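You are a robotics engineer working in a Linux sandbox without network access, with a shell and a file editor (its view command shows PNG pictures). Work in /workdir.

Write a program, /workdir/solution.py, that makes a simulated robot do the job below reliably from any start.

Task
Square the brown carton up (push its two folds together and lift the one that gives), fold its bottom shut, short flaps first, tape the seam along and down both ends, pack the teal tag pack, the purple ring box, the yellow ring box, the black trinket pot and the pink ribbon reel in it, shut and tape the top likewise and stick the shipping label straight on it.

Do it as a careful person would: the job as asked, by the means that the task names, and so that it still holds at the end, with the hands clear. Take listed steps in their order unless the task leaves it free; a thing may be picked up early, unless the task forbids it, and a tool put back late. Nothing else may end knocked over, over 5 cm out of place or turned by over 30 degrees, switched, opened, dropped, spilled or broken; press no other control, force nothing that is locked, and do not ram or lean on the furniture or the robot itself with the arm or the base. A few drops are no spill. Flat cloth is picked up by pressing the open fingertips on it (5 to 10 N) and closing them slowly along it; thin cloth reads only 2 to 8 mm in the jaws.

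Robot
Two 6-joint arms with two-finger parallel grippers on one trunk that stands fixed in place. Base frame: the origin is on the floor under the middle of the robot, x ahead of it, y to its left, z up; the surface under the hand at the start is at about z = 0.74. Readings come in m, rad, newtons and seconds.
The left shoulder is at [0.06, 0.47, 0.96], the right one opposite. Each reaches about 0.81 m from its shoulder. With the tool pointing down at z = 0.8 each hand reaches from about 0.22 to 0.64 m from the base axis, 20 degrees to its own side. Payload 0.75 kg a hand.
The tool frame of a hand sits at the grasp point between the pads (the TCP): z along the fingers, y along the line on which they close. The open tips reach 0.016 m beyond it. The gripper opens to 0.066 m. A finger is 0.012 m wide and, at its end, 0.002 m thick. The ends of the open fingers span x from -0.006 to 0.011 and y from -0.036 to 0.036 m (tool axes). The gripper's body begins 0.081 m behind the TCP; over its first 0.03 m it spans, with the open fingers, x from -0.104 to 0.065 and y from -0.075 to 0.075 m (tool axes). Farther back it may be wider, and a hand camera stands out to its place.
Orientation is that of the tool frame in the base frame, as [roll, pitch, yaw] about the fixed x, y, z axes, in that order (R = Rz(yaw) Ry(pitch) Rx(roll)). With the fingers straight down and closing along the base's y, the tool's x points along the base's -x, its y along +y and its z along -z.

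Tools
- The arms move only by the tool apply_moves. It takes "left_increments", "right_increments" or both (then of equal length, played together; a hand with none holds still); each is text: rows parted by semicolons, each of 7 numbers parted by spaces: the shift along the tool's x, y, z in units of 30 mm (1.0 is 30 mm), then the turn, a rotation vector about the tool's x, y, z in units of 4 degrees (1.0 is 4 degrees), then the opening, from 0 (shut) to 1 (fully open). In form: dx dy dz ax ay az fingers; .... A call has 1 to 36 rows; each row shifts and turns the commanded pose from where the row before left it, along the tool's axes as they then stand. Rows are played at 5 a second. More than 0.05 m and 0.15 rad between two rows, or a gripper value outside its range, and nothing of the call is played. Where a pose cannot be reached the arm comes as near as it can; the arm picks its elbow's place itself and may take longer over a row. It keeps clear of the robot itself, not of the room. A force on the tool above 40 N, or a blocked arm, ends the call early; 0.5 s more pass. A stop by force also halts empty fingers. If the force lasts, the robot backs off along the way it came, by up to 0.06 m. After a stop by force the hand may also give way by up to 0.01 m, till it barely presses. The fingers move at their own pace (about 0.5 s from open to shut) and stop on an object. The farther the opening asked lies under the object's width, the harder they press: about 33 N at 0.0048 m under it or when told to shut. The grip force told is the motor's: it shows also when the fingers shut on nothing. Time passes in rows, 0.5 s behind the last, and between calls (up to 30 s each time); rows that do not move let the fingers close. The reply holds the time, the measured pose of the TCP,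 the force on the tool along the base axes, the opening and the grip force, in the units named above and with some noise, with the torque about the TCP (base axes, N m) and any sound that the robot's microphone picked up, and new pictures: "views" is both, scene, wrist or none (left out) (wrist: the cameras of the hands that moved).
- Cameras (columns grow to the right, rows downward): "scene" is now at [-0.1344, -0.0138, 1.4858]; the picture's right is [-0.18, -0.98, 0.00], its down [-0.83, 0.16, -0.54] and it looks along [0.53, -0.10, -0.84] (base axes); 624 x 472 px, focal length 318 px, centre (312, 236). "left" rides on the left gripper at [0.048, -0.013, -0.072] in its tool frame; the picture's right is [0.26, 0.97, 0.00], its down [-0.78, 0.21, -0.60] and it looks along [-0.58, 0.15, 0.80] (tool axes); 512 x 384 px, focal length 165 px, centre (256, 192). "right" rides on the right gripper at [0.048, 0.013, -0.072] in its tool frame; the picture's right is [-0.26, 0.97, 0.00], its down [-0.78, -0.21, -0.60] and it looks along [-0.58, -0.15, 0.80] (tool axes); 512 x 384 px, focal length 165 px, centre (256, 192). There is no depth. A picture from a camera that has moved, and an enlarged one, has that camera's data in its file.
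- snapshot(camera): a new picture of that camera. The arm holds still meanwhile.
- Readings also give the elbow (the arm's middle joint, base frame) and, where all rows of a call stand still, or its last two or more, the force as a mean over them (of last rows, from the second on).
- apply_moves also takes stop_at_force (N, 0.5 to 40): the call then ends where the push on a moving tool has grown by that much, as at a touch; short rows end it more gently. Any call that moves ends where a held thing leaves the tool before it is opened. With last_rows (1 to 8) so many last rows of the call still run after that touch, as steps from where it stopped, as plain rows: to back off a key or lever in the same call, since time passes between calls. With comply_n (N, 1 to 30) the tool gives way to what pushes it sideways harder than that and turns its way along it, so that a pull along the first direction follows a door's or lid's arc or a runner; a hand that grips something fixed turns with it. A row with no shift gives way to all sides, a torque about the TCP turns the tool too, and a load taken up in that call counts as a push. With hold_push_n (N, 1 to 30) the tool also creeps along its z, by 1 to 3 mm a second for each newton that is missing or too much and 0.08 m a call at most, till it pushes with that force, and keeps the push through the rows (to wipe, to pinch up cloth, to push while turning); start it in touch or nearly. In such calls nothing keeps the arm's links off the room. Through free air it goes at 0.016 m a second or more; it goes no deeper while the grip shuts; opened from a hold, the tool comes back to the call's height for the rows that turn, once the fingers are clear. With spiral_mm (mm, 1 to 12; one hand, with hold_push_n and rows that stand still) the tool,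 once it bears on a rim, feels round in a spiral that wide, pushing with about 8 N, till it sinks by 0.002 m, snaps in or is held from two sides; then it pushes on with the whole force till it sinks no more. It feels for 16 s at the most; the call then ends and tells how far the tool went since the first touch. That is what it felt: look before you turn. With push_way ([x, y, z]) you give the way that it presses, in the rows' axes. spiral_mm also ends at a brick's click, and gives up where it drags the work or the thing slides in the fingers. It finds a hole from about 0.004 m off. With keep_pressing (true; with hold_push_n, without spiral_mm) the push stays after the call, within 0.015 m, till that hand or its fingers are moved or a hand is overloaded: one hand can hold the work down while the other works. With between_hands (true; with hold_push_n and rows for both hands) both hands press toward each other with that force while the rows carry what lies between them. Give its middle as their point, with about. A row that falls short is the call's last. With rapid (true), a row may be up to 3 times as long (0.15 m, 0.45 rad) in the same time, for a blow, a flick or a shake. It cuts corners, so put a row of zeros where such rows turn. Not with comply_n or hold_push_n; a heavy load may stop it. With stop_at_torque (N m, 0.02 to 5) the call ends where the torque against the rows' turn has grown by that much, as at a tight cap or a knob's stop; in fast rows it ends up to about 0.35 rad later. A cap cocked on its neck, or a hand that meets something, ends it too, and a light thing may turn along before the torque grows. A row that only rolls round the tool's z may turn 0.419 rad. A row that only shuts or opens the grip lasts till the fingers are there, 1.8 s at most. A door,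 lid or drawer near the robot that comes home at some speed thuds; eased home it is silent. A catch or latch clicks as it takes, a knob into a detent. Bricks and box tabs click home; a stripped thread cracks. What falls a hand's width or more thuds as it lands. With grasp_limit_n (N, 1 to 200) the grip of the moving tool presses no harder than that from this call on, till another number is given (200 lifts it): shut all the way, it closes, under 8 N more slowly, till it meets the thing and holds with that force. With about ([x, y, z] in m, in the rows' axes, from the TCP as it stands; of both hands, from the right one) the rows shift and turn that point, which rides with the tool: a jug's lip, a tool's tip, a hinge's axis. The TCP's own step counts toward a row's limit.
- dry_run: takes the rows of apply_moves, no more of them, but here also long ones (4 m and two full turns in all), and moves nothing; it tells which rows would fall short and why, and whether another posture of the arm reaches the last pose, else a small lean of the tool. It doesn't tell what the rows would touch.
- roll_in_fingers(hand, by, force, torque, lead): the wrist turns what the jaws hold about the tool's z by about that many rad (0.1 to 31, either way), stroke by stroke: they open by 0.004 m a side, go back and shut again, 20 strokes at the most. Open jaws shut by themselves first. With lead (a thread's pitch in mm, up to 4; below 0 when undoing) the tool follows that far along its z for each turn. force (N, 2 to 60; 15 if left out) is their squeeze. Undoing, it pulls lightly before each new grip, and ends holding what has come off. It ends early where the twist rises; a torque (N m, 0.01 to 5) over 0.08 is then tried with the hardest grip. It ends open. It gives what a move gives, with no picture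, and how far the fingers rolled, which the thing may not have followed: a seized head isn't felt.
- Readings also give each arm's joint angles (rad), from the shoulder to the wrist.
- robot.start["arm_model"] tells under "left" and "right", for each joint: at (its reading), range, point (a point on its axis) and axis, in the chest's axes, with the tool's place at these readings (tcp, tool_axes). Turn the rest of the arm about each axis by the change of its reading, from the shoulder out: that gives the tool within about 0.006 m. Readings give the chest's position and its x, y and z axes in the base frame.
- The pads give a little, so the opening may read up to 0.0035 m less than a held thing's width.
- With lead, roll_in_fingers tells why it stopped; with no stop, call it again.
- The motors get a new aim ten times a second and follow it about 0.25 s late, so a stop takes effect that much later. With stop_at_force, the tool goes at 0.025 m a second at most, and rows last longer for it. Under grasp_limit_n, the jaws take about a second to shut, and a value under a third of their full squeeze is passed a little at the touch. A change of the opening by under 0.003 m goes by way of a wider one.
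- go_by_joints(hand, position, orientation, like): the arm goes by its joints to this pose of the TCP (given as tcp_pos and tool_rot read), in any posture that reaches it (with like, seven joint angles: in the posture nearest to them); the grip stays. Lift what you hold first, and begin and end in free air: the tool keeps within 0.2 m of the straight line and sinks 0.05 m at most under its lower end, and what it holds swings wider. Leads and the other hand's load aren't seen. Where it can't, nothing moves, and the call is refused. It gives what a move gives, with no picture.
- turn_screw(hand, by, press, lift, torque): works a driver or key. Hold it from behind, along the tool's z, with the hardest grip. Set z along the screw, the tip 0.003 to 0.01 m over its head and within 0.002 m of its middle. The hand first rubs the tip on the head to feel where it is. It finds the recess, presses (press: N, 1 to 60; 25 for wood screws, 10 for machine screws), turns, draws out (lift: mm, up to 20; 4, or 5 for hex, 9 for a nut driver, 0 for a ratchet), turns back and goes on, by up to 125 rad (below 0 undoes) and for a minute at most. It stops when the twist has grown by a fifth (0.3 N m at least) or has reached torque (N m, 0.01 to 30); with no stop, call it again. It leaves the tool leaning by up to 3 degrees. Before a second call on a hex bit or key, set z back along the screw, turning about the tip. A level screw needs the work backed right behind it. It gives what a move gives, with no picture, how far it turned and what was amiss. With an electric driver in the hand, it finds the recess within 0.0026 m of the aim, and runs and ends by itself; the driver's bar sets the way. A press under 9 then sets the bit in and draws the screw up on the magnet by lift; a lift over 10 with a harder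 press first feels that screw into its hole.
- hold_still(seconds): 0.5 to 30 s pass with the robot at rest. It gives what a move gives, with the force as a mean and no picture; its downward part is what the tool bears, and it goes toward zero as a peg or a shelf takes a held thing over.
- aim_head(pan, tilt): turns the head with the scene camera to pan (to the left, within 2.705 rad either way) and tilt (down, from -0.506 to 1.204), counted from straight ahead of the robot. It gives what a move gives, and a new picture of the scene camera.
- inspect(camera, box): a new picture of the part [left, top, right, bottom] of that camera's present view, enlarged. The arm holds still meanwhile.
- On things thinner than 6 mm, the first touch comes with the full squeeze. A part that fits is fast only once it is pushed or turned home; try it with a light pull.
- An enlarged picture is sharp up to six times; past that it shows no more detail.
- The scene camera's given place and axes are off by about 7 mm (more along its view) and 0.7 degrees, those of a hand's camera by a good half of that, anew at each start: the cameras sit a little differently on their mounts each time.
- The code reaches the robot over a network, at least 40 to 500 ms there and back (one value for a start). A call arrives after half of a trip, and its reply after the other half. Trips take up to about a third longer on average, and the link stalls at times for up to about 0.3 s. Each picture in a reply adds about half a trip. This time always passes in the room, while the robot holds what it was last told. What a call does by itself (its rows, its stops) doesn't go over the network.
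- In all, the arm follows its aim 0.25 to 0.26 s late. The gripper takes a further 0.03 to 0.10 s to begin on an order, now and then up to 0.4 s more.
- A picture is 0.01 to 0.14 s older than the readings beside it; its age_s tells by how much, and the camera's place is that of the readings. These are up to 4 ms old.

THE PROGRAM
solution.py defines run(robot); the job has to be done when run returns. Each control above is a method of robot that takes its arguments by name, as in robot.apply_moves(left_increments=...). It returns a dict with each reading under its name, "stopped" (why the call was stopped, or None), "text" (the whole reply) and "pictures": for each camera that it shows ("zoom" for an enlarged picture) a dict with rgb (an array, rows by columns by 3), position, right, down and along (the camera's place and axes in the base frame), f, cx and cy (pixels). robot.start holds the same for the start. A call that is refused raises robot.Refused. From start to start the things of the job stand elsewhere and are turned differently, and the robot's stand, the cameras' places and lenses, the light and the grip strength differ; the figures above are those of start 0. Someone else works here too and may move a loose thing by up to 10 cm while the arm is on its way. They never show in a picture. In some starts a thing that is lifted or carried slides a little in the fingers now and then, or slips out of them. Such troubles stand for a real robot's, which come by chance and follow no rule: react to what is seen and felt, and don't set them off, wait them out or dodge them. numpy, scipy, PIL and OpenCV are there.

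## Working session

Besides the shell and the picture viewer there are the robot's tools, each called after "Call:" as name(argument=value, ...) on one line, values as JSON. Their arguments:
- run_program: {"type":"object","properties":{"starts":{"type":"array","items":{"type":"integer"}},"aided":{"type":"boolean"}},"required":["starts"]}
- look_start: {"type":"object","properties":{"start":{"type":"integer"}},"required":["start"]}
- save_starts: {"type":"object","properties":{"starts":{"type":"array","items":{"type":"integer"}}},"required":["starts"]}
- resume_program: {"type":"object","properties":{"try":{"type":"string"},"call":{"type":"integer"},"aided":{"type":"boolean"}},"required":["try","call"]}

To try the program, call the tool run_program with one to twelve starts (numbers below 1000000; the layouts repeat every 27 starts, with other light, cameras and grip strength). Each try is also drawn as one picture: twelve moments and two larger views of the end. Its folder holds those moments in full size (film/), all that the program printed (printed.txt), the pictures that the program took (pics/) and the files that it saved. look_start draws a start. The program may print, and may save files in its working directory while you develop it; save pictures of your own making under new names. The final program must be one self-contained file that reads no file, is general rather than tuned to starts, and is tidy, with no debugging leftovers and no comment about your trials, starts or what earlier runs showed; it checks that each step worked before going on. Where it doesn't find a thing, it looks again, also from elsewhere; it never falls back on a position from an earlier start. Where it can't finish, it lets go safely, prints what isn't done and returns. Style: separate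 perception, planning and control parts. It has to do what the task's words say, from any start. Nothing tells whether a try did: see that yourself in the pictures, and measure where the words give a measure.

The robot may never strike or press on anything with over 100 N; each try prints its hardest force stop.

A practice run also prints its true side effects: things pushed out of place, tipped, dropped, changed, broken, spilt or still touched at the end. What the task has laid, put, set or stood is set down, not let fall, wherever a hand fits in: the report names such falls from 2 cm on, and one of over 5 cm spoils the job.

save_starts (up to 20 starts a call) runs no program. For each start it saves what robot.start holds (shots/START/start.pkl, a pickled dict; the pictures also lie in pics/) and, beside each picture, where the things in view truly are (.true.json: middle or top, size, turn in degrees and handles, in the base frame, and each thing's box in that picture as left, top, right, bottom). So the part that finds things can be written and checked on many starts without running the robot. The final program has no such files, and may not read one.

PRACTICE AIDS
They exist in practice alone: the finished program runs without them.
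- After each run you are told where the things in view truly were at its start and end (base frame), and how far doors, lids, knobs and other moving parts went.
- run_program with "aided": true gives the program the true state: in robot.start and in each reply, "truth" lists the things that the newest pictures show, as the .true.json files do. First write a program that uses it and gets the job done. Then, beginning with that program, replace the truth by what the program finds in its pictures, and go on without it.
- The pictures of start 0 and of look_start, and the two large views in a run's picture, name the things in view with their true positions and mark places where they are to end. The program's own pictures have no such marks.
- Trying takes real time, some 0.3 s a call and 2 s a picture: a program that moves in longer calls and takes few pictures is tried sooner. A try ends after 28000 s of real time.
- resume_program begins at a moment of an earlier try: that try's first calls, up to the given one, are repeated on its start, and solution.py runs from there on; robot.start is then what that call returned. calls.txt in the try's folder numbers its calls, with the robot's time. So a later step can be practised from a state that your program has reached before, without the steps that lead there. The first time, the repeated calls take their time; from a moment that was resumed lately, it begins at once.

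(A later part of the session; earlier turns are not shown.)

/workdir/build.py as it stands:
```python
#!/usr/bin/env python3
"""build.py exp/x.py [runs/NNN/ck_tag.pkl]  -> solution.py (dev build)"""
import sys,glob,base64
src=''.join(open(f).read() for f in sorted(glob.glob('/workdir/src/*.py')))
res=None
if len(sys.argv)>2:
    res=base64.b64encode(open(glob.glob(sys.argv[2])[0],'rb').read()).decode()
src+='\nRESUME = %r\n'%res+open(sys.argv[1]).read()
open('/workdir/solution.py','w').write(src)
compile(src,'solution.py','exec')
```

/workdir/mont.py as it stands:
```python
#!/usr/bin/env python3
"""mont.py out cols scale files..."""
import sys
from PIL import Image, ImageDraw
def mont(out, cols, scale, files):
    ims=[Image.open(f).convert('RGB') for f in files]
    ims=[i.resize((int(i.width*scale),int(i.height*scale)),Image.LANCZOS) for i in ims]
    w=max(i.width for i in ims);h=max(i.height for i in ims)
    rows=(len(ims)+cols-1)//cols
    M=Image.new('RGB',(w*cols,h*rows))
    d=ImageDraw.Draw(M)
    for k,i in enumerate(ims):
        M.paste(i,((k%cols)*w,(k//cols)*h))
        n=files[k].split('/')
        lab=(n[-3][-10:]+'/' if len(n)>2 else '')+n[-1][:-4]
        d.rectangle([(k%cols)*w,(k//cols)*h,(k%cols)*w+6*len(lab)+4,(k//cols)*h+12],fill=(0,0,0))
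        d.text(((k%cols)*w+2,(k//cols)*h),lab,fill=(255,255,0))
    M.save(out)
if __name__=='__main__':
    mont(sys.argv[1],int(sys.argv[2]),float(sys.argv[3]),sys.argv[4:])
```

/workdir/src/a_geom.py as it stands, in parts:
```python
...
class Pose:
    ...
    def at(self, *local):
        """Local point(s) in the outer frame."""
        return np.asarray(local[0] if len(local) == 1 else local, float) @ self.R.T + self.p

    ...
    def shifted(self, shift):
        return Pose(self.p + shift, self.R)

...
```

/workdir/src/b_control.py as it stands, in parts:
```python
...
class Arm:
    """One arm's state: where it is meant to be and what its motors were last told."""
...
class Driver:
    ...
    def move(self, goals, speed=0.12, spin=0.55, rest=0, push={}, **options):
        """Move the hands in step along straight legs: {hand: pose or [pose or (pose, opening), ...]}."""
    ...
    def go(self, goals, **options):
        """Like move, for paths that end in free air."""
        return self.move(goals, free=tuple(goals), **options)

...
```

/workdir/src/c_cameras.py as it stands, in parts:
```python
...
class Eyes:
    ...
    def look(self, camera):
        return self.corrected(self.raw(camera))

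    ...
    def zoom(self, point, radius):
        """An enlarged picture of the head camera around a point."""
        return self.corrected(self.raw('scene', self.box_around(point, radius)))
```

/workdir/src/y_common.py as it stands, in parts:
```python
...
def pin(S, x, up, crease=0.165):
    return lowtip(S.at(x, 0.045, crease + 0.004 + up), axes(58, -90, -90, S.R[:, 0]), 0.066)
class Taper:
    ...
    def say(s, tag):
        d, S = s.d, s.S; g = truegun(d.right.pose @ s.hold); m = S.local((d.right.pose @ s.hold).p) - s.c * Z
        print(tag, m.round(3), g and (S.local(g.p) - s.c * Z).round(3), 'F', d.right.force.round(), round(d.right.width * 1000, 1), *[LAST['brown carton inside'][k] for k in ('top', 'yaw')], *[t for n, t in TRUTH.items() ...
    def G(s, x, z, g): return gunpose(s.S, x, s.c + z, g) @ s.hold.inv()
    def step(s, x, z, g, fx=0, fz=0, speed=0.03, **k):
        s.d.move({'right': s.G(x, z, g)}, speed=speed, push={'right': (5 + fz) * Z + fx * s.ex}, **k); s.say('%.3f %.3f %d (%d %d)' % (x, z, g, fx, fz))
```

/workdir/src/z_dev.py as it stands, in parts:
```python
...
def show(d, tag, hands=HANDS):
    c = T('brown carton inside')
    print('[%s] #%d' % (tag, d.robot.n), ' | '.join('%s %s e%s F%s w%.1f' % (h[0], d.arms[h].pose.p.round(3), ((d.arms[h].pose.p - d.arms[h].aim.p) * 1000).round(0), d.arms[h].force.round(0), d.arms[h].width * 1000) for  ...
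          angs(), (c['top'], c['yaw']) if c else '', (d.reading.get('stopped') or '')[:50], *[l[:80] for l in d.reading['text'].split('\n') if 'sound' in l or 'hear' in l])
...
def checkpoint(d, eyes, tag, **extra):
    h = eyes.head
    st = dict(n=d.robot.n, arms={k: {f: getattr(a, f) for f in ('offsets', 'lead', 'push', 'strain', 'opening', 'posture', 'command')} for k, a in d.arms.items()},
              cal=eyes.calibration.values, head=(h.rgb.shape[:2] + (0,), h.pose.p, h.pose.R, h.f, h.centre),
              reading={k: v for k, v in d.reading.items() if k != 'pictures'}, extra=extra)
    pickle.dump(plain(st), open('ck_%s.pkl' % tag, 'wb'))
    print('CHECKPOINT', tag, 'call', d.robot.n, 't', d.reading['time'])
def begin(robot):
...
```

Call:
resume_program(try="055_start7", call=284, aided=true)

```text
start 7: the program crashed; ended at 384 s after 32 calls; force stops 0; side effects: carton front bottom is still touched; tape gun is still touched; picture: runs/057_start7/film.png
truly, at the start (base frame, m): brown carton middle [0.419, -0.052, 0.742], turned -85.0 degrees; teal tag pack middle [0.54, 0.212, 0.76], turned -90.0 degrees; brown carton inside top [0.379, -0.055, 0.818], turned -85.0 degrees; purple ring box middle [0.369, 0.262, 0.768], turned -90.0 degrees; yellow ring box middle [0.369, 0.162, 0.768], turned -90.0 degrees; black trinket pot middle [0.456, 0.262, 0.771], turned -90.0 degrees; pink ribbon reel middle [0.456, 0.162, 0.761], turned -90.0 degrees; shipping label middle [0.66, 0.194, 0.815], turned -89.0 degrees; brown carton left bottom flap middle [0.336, -0.023, 0.748], turned to 0.0 degrees (shut 90.0, open 0.0); brown carton front bottom flap middle [0.335, -0.058, 0.742], turned to 0.0 degrees (shut 90.0, open 0.0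); black work board middle [0.454, 0.212, 0.744], turned -90.0 degrees; brown carton left wall middle [0.416, -0.017, 0.748], turned to 2.0 degrees (shut 90.0, open 0.0); brown carton back bottom flap middle [0.347, -0.208, 0.751], turned to 0.0 degrees (shut 90.0, open 0.0); brown carton back wall middle [0.431, -0.201, 0.751], turned to 178.0 degrees (shut 90.0, open 0.0); brown carton left top flap middle [0.496, -0.01, 0.748], turned to 0.0 degrees (shut 90.0, open 0.0); brown carton front top flap middle [0.502, -0.045, 0.742], turned to 0.0 degrees (shut 90.0, open 0.0)
truly, at the end (base frame, m): brown carton middle [0.38, -0.032, 0.861], turned 176.0 degrees; teal tag pack middle [0.54, 0.212, 0.76], turned -90.0 degrees; brown carton inside top [0.375, -0.109, 0.901], turned 176.0 degrees; purple ring box middle [0.369, 0.262, 0.768], turned -90.0 degrees; yellow ring box middle [0.369, 0.162, 0.768], turned -90.0 degrees; black trinket pot middle [0.456, 0.262, 0.771], turned -90.0 degrees; pink ribbon reel middle [0.456, 0.162, 0.761], turned -90.0 degrees; shipping label middle [0.66, 0.194, 0.815], turned -89.0 degrees; brown carton front bottom flap middle [0.377, -0.07, 0.907], turned to 90.3 degrees (shut 90.0, open 0.0); red tape gun middle [0.237, -0.091, 1.052], turned -12.0 degrees; brown carton back bottom flap middle [0.366, -0.147, 0.907], turned to 90.3 degrees (shut 90.0, open 0.0); brown carton right bottom flap middle [0.298, -0.106, 0.903], turned to 90.0 degrees (shut 90.0, open 0.0); brown carton front top flap middle [0.379, -0.034, 0.777], turned to 2.1 degrees (shut 90.0, open 0.0); brown carton back wall middle [0.364, -0.185, 0.861], turned to 92.5 degrees (shut 90.0, open 0.0); brown carton right wall middle [0.26, -0.102, 0.861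], turned to 87.5 degrees (shut 90.0, open 0.0); brown carton right top flap middle [0.26, -0.102, 0.781], turned to 0.5 degrees (shut 90.0, open 0.0)
truly, parts that move: brown carton left bottom flap turns from 90 (shut) to 0 (open) degrees: 0 at the start, 0 to 0 on the way, 0 at the end; brown carton front bottom flap turns from 90 (shut) to 0 (open) degrees: 0 at the start, 0 to 90.3 on the way, 90.3 at the end; brown carton left wall turns from 90 (shut) to 0 (open) degrees: 2 at the start, 2 to 2 on the way, 2 at the end; brown carton back bottom flap turns from 90 (shut) to 0 (open) degrees: 0 at the start, 0 to 90.3 on the way, 90.3 at the end; brown carton back wall turns from 90 (shut) to 0 (open) degrees: 178 at the start, 92.5 to 178 on the way, 92.5 at the end; brown carton left top flap turns from 90 (shut) to 0 (open) degrees: 0 at the start, 0 to 0 on the way, 0 at the end; brown carton front top flap turns from 90 (shut) to 0 (open) degrees: 0 at the start, 0 to 5.9 on the way, 2.1 at the end; brown carton right bottom flap turns from 90 (shut) to 0 (open) degrees: 90 at the start, 90 to 90 on the way, 90 at the end
[ 1.  1. -2.] 21.9 [0.375, -0.108, 0.901] 176.0 heard: rip
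-0.105 0.015 314 (-2 -8) [-0.099 -0.002  0.016] [-0.101 -0.003  0.013] F [2. 2. 0.] 21.9 [0.375, -0.108, 0.901] 176.0 heard: rip
CHECKPOINT edge call 299 t 365.0
-0.122 0.012 320 (0 -8) [-0.112 -0.002  0.015] [-0.111 -0.001  0.014] F [1. 1. 3.] 21.9 [0.375, -0.108, 0.901] 176.0
-0.127 0.000 325 (5 -5) [-0.105 -0.003  0.014] [-0.102 -0.003  0.014] F [-0.  1.  6.] 22.2 [0.375, -0.108, 0.901] 176.0
-0.125 -0.015 325 (8 -2) [-0.095 -0.003  0.006] [-0.087 -0.008  0.015] F [-1.  1.  6.] 22.6 [0.375, -0.108, 0.901] 176.0 heard: rip
-0.125 -0.030 325 (8 -2) [-0.094 -0.002 -0.009] [-0.077 -0.01   0.014] F [-2.  1.  7.] 24.3 [0.375, -0.108, 0.901] 176.0
-0.125 -0.050 325 (8 -2) [-0.095  0.002 -0.024] [-0.071 -0.015  0.014] F [-2.  2.  9.] 25.8 [0.375, -0.108, 0.901] 176.0
CHECKPOINT low call 310 t 374.9
-0.125 -0.050 310 (8 0) [-0.09   0.004 -0.018] [-0.059 -0.015  0.014] F [-2.  1.  5.] 26.1 [0.375, -0.108, 0.901] 176.0 heard: rip
-0.128 -0.052 290 (8 0) [-0.089  0.016 -0.014] [-0.038 -0.018  0.017] F [-0.  0.  9.] 27.7 [0.375, -0.11, 0.901] 176.0 heard: rip
-0.150 -0.060 290 (0 0) [-0.118  0.019 -0.019] [-0.065 -0.02   0.016] F [ 2.  0. 13.] 28.6 [0.375, -0.109, 0.901] 176.0
Traceback (most recent call last):
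  File "solution.py", line 786, in run
    t.step(-0.15,-0.06,290); t.step(-0.18,-0.02,290)
                             ~~~~~~^^^^^^^^^^^^^^^^^
  File "solution.py", line 659, in step
    s.d.move({'right': s.G(x, z, g)}, speed=speed, push={'right': (5 + fz) * Z + fx * s.ex}, **k); s.say('%.3f %.3f %d (%d %d)' % (x, z, g, fx, fz))
    ~~~~~~~~^^^^^^^^^^^^^^^^^^^^^^^^^^^^^^^^^^^^^^^^^^^^^^^^^^^^^^^^^^^^^^^^^^^^^^^^^^^^^^^^^^^^^
  File "solution.py", line 332, in move
    paths[hand] = [(q, opening, push.get(hand, np.zeros(3))) for q, opening in zip(self.arms[hand].plan(poses), openings)]
                                                                                   ~~~~~~~~~~~~~~~~~~~~^^^^^^^
  File "solution.py", line 245, in plan
    raise Trouble('the %s hand cannot reach %s %s' % (self.hand, pose, q))
<run_path>.Trouble: the right hand cannot reach Pose([ 0.1697 -0.0855  1.0527], z=[ 0.255  0.806 -0.534], y=[ 0.937 -0.07   0.342]) [ 1.3134 -0.3636  2.2822 -0.1899  0.2203  2.9366]
```

```bash
cd /workdir && head -7 runs/057_start7/printed.txt | cut -c1-200; ./mont.py tmp/m.png 2 1.0 $(ls runs/057_start7/pics/*.png | tail -2) $(ls runs/057_start7/film/*.png | tail -1)
```

```text
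[(0.06, 5.5), (0.04, 2.9), (0.02, 0.1), (0, 2.8), (-0.02, 5.6), (-0.04, 8.3)]
0.010 0.015 290 (-2 -8) [ 0.012 -0.001  0.016] [0.011 0.001 0.015] F [3. 2. 2.] 21.9 [0.375, -0.106, 0.901] 176.0 heard: rip
0.005 0.015 325 (0 -7) [ 0.01  -0.002  0.016] [ 0.011 -0.001  0.015] F [0. 0. 2.] 21.9 [0.375, -0.108, 0.901] 176.0
[ 69.7601 -15.0311 135.8402  50.1408 -16.8645  73.0822]
-0.045 0.015 320 (-2 -8) [-0.044 -0.     0.017] [-0.043  0.     0.014] F [ 1. -1. -2.] 21.9 [0.375, -0.108, 0.901] 176.0 heard: rip
-0.080 0.015 314 (-2 -8) [-0.076 -0.002  0.016] [-0.076 -0.002  0.014] F [ 1.  1. -2.] 21.9 [0.375, -0.108, 0.901] 176.0 heard: rip
-0.105 0.015 314 (-2 -8) [-0.099 -0.002  0.016] [-0.101 -0.003  0.013] F [2. 2. 0.] 21.9 [0.375, -0.108, 0.901] 176.0 heard: rip
```

View /workdir/tmp/m.png

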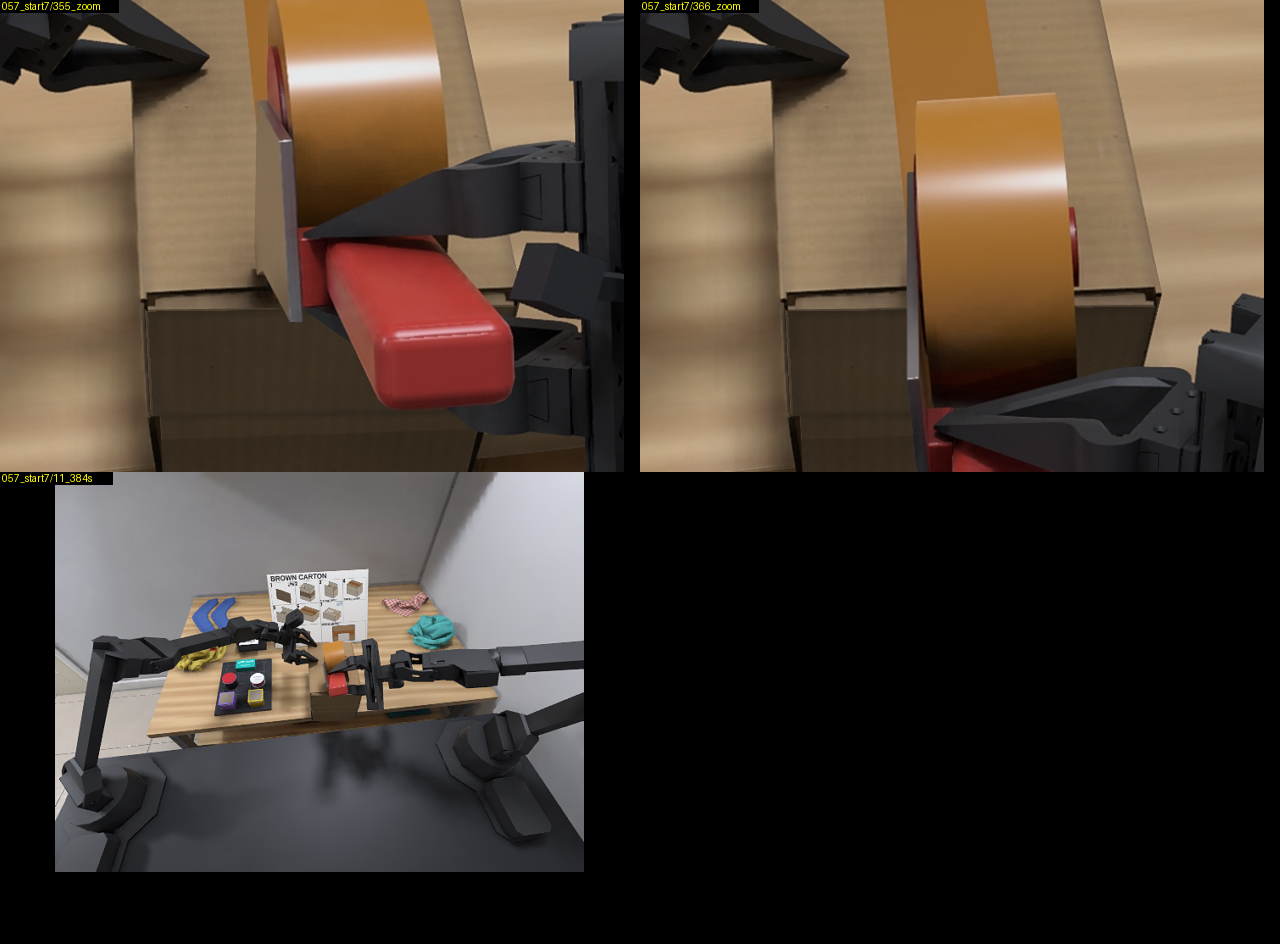

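```bash
cd /workdir
cat > exp/e41.py <<'E'
def run(robot):
    d,eyes,st=begin(robot)
    S=st['S'].shifted(-0.002*Y); t=Taper(d,S,st['hold']); c=0.165
    t.step(-0.125,0.0155,318,-2,-8); t.step(-0.135,0.008,322,-2,-5); t.step(-0.13,-0.003,325,0,0); t.step(-0.126,-0.003,325,8,0)
    t.step(-0.125,-0.015,325,8,-2); t.step(-0.125,-0.03,325,8,-2); t.step(-0.125,-0.05,325,8,-2)
    eyes.zoom(S.at(-0.08,0,c),0.1)
    checkpoint(d,eyes,'low',S=S,hold=st['hold'],G=st['G'])
    t.step(-0.15,-0.05,325); t.step(-0.17,-0.04,325)
    d.move({'right':t.G(-0.17,-0.02,325).shifted(-0.08*Y)},push={'right':5*Z},speed=0.05); t.say('away')
    eyes.zoom(S.at(-0.1,0,c-0.02),0.12)
    d.go({'left':pin(S,0.05,0.06).shifted(0.1*Y)}); show(d,'free')
    eyes.zoom(S.at(0,0,c),0.13); eyes.look('left')
E
./build.py exp/e41.py runs/057_start7/ck_edge.pkl
```

```text
(no output)
```

Call:
resume_program(try="057_start7", call=299, aided=true)

```text
start 7: the program ran to its end; ended at 389 s after 26 calls; force stops 0; side effects: tape gun is still touched; picture: runs/058_start7/film.png
truly, at the start (base frame, m): brown carton middle [0.419, -0.052, 0.742], turned -85.0 degrees; teal tag pack middle [0.54, 0.212, 0.76], turned -90.0 degrees; brown carton inside top [0.379, -0.055, 0.818], turned -85.0 degrees; purple ring box middle [0.369, 0.262, 0.768], turned -90.0 degrees; yellow ring box middle [0.369, 0.162, 0.768], turned -90.0 degrees; black trinket pot middle [0.456, 0.262, 0.771], turned -90.0 degrees; pink ribbon reel middle [0.456, 0.162, 0.761], turned -90.0 degrees; shipping label middle [0.66, 0.194, 0.815], turned -89.0 degrees; brown carton left bottom flap middle [0.336, -0.023, 0.748], turned to 0.0 degrees (shut 90.0, open 0.0); brown carton front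 bottom flap middle [0.335, -0.058, 0.742], turned to 0.0 degrees (shut 90.0, open 0.0); black work board middle [0.454, 0.212, 0.744], turned -90.0 degrees; brown carton left wall middle [0.416, -0.017, 0.748], turned to 2.0 degrees (shut 90.0, open 0.0); brown carton back bottom flap middle [0.347, -0.208, 0.751], turned to 0.0 degrees (shut 90.0, open 0.0); brown carton back wall middle [0.431, -0.201, 0.751], turned to 178.0 degrees (shut 90.0, open 0.0); brown carton left top flap middle [0.496, -0.01, 0.748], turned to 0.0 degrees (shut 90.0, open 0.0); brown carton front top flap middle [0.502, -0.045, 0.742], turned to 0.0 degrees (shut 90.0, open 0.0)
truly, at the end (base frame, m): brown carton middle [0.38, -0.031, 0.861], turned 177.0 degrees; teal tag pack middle [0.54, 0.212, 0.76], turned -90.0 degrees; brown carton inside top [0.375, -0.108, 0.901], turned 177.0 degrees; purple ring box middle [0.369, 0.262, 0.768], turned -90.0 degrees; yellow ring box middle [0.369, 0.162, 0.768], turned -90.0 degrees; black trinket pot middle [0.456, 0.262, 0.771], turned -90.0 degrees; pink ribbon reel middle [0.456, 0.162, 0.761], turned -90.0 degrees; shipping label middle [0.66, 0.194, 0.815], turned -89.0 degrees; red tape gun middle [0.121, -0.172, 1.0], turned -7.0 degrees; brown carton front bottom flap middle [0.377, -0.07, 0.907], turned to 90.3 degrees (shut 90.0, open 0.0); brown carton left bottom flap middle [0.446, -0.111, 0.903], turned to 90.0 degrees (shut 90.0, open 0.0); brown carton left wall middle [0.484, -0.115, 0.861], turned to 87.5 degrees (shut 90.0, open 0.0); brown carton right bottom flap middle [0.298, -0.105, 0.903], turned to 90.0 degrees (shut 90.0, open 0.0); brown carton back bottom flap middle [0.367, -0.146, 0.907], turned to 90.0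 degrees (shut 90.0, open 0.0); brown carton front top flap middle [0.38, -0.033, 0.778], turned to 1.8 degrees (shut 90.0, open 0.0); brown carton right wall middle [0.26, -0.101, 0.861], turned to 87.5 degrees (shut 90.0, open 0.0)
truly, parts that move: brown carton left bottom flap turns from 90 (shut) to 0 (open) degrees: 0 at the start, 0 to 90 on the way, 90 at the end; brown carton front bottom flap turns from 90 (shut) to 0 (open) degrees: 0 at the start, 0 to 90.3 on the way, 90.3 at the end; brown carton left wall turns from 90 (shut) to 0 (open) degrees: 2 at the start, 2 to 87.5 on the way, 87.5 at the end; brown carton back bottom flap turns from 90 (shut) to 0 (open) degrees: 0 at the start, 0 to 90.3 on the way, 90 at the end; brown carton back wall turns from 90 (shut) to 0 (open) degrees: 178 at the start, 92.5 to 178 on the way, 92.5 at the end; brown carton left top flap turns from 90 (shut) to 0 (open) degrees: 0 at the start, -1.1 to 0 on the way, -1.1 at the end; brown carton front top flap turns from 90 (shut) to 0 (open) degrees: 0 at the start, 0 to 5.9 on the way, 1.8 at the end; brown carton right bottom flap turns from 90 (shut) to 0 (open) degrees: 90 at the start, 90 to 90 on the way, 90 at the end
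-0.125 0.015 318 (-2 -8) [-0.127 -0.002  0.004] [-0.127 -0.003  0.003] F [-0. -1. -2.] 21.9 [0.375, -0.108, 0.901] 176.0
-0.135 0.008 322 (-2 -5) [-0.134 -0.002  0.001] [-0.133 -0.002 -0.001] F [ 1.  1. -1.] 21.9 [0.375, -0.108, 0.901] 176.0
-0.130 -0.003 325 (0 0) [-0.128  0.002 -0.003] [-0.129  0.003 -0.007] F [-0.  1. -1.] 21.9 [0.375, -0.108, 0.901] 176.0
-0.126 -0.003 325 (8 0) [-0.118 -0.001 -0.002] [-0.128 -0.004 -0.014] F [-7.  4. -3.] 22.8 [0.375, -0.108, 0.901] 176.0 heard: rip
-0.125 -0.015 325 (8 -2) [-0.116 -0.004 -0.018] [-0.129 -0.01  -0.033] F [-6.  1. -1.] 22.9 [0.375, -0.108, 0.901] 176.0 heard: rip
-0.125 -0.030 325 (8 -2) [-0.116 -0.004 -0.034] [-0.127 -0.01  -0.048] F [-6.  1. -0.] 22.9 [0.375, -0.108, 0.901] 177.0 heard: rip
-0.125 -0.050 325 (8 -2) [-0.114 -0.004 -0.052] [-0.128 -0.01  -0.067] F [-6.  1. -1.] 23.0 [0.375, -0.108, 0.901] 177.0
CHECKPOINT low call 314 t 377.9
-0.150 -0.050 325 (0 0) [-0.141  0.001 -0.048] [-0.153 -0.007 -0.064] F [ 0. -3. -4.] 23.0 [0.375, -0.108, 0.901] 177.0
-0.170 -0.040 325 (0 0) [-0.16   0.001 -0.038] [-0.172 -0.005 -0.052] F [ 1.  2. -7.] 23.0 [0.375, -0.108, 0.901] 177.0
away [-0.156 -0.077 -0.018] [-0.169 -0.084 -0.034] F [-1.  3. -5.] 23.0 [0.375, -0.108, 0.901] 177.0 heard: snap
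[free] #323 l [0.426 0.044 0.981] e[-0.  0. -1.] F[ 5. -3. -1.] w66.0 | r [ 0.078 -0.16   1.012] e[ 5.  0. -1.] F[-1.  3. -5.] w23.0 fbf=90 rbf=90 bbf=90 ftf=2 rw=88 bw=92 ([0.375, -0.108, 0.901], 177.0)
```

```bash
cd /workdir && ls
```

```text
build.py
exp
geo.py
lib.py
mont.py
pics
runs
shots
solution.py
src
start0
tmp
tr.py
vt.py
```

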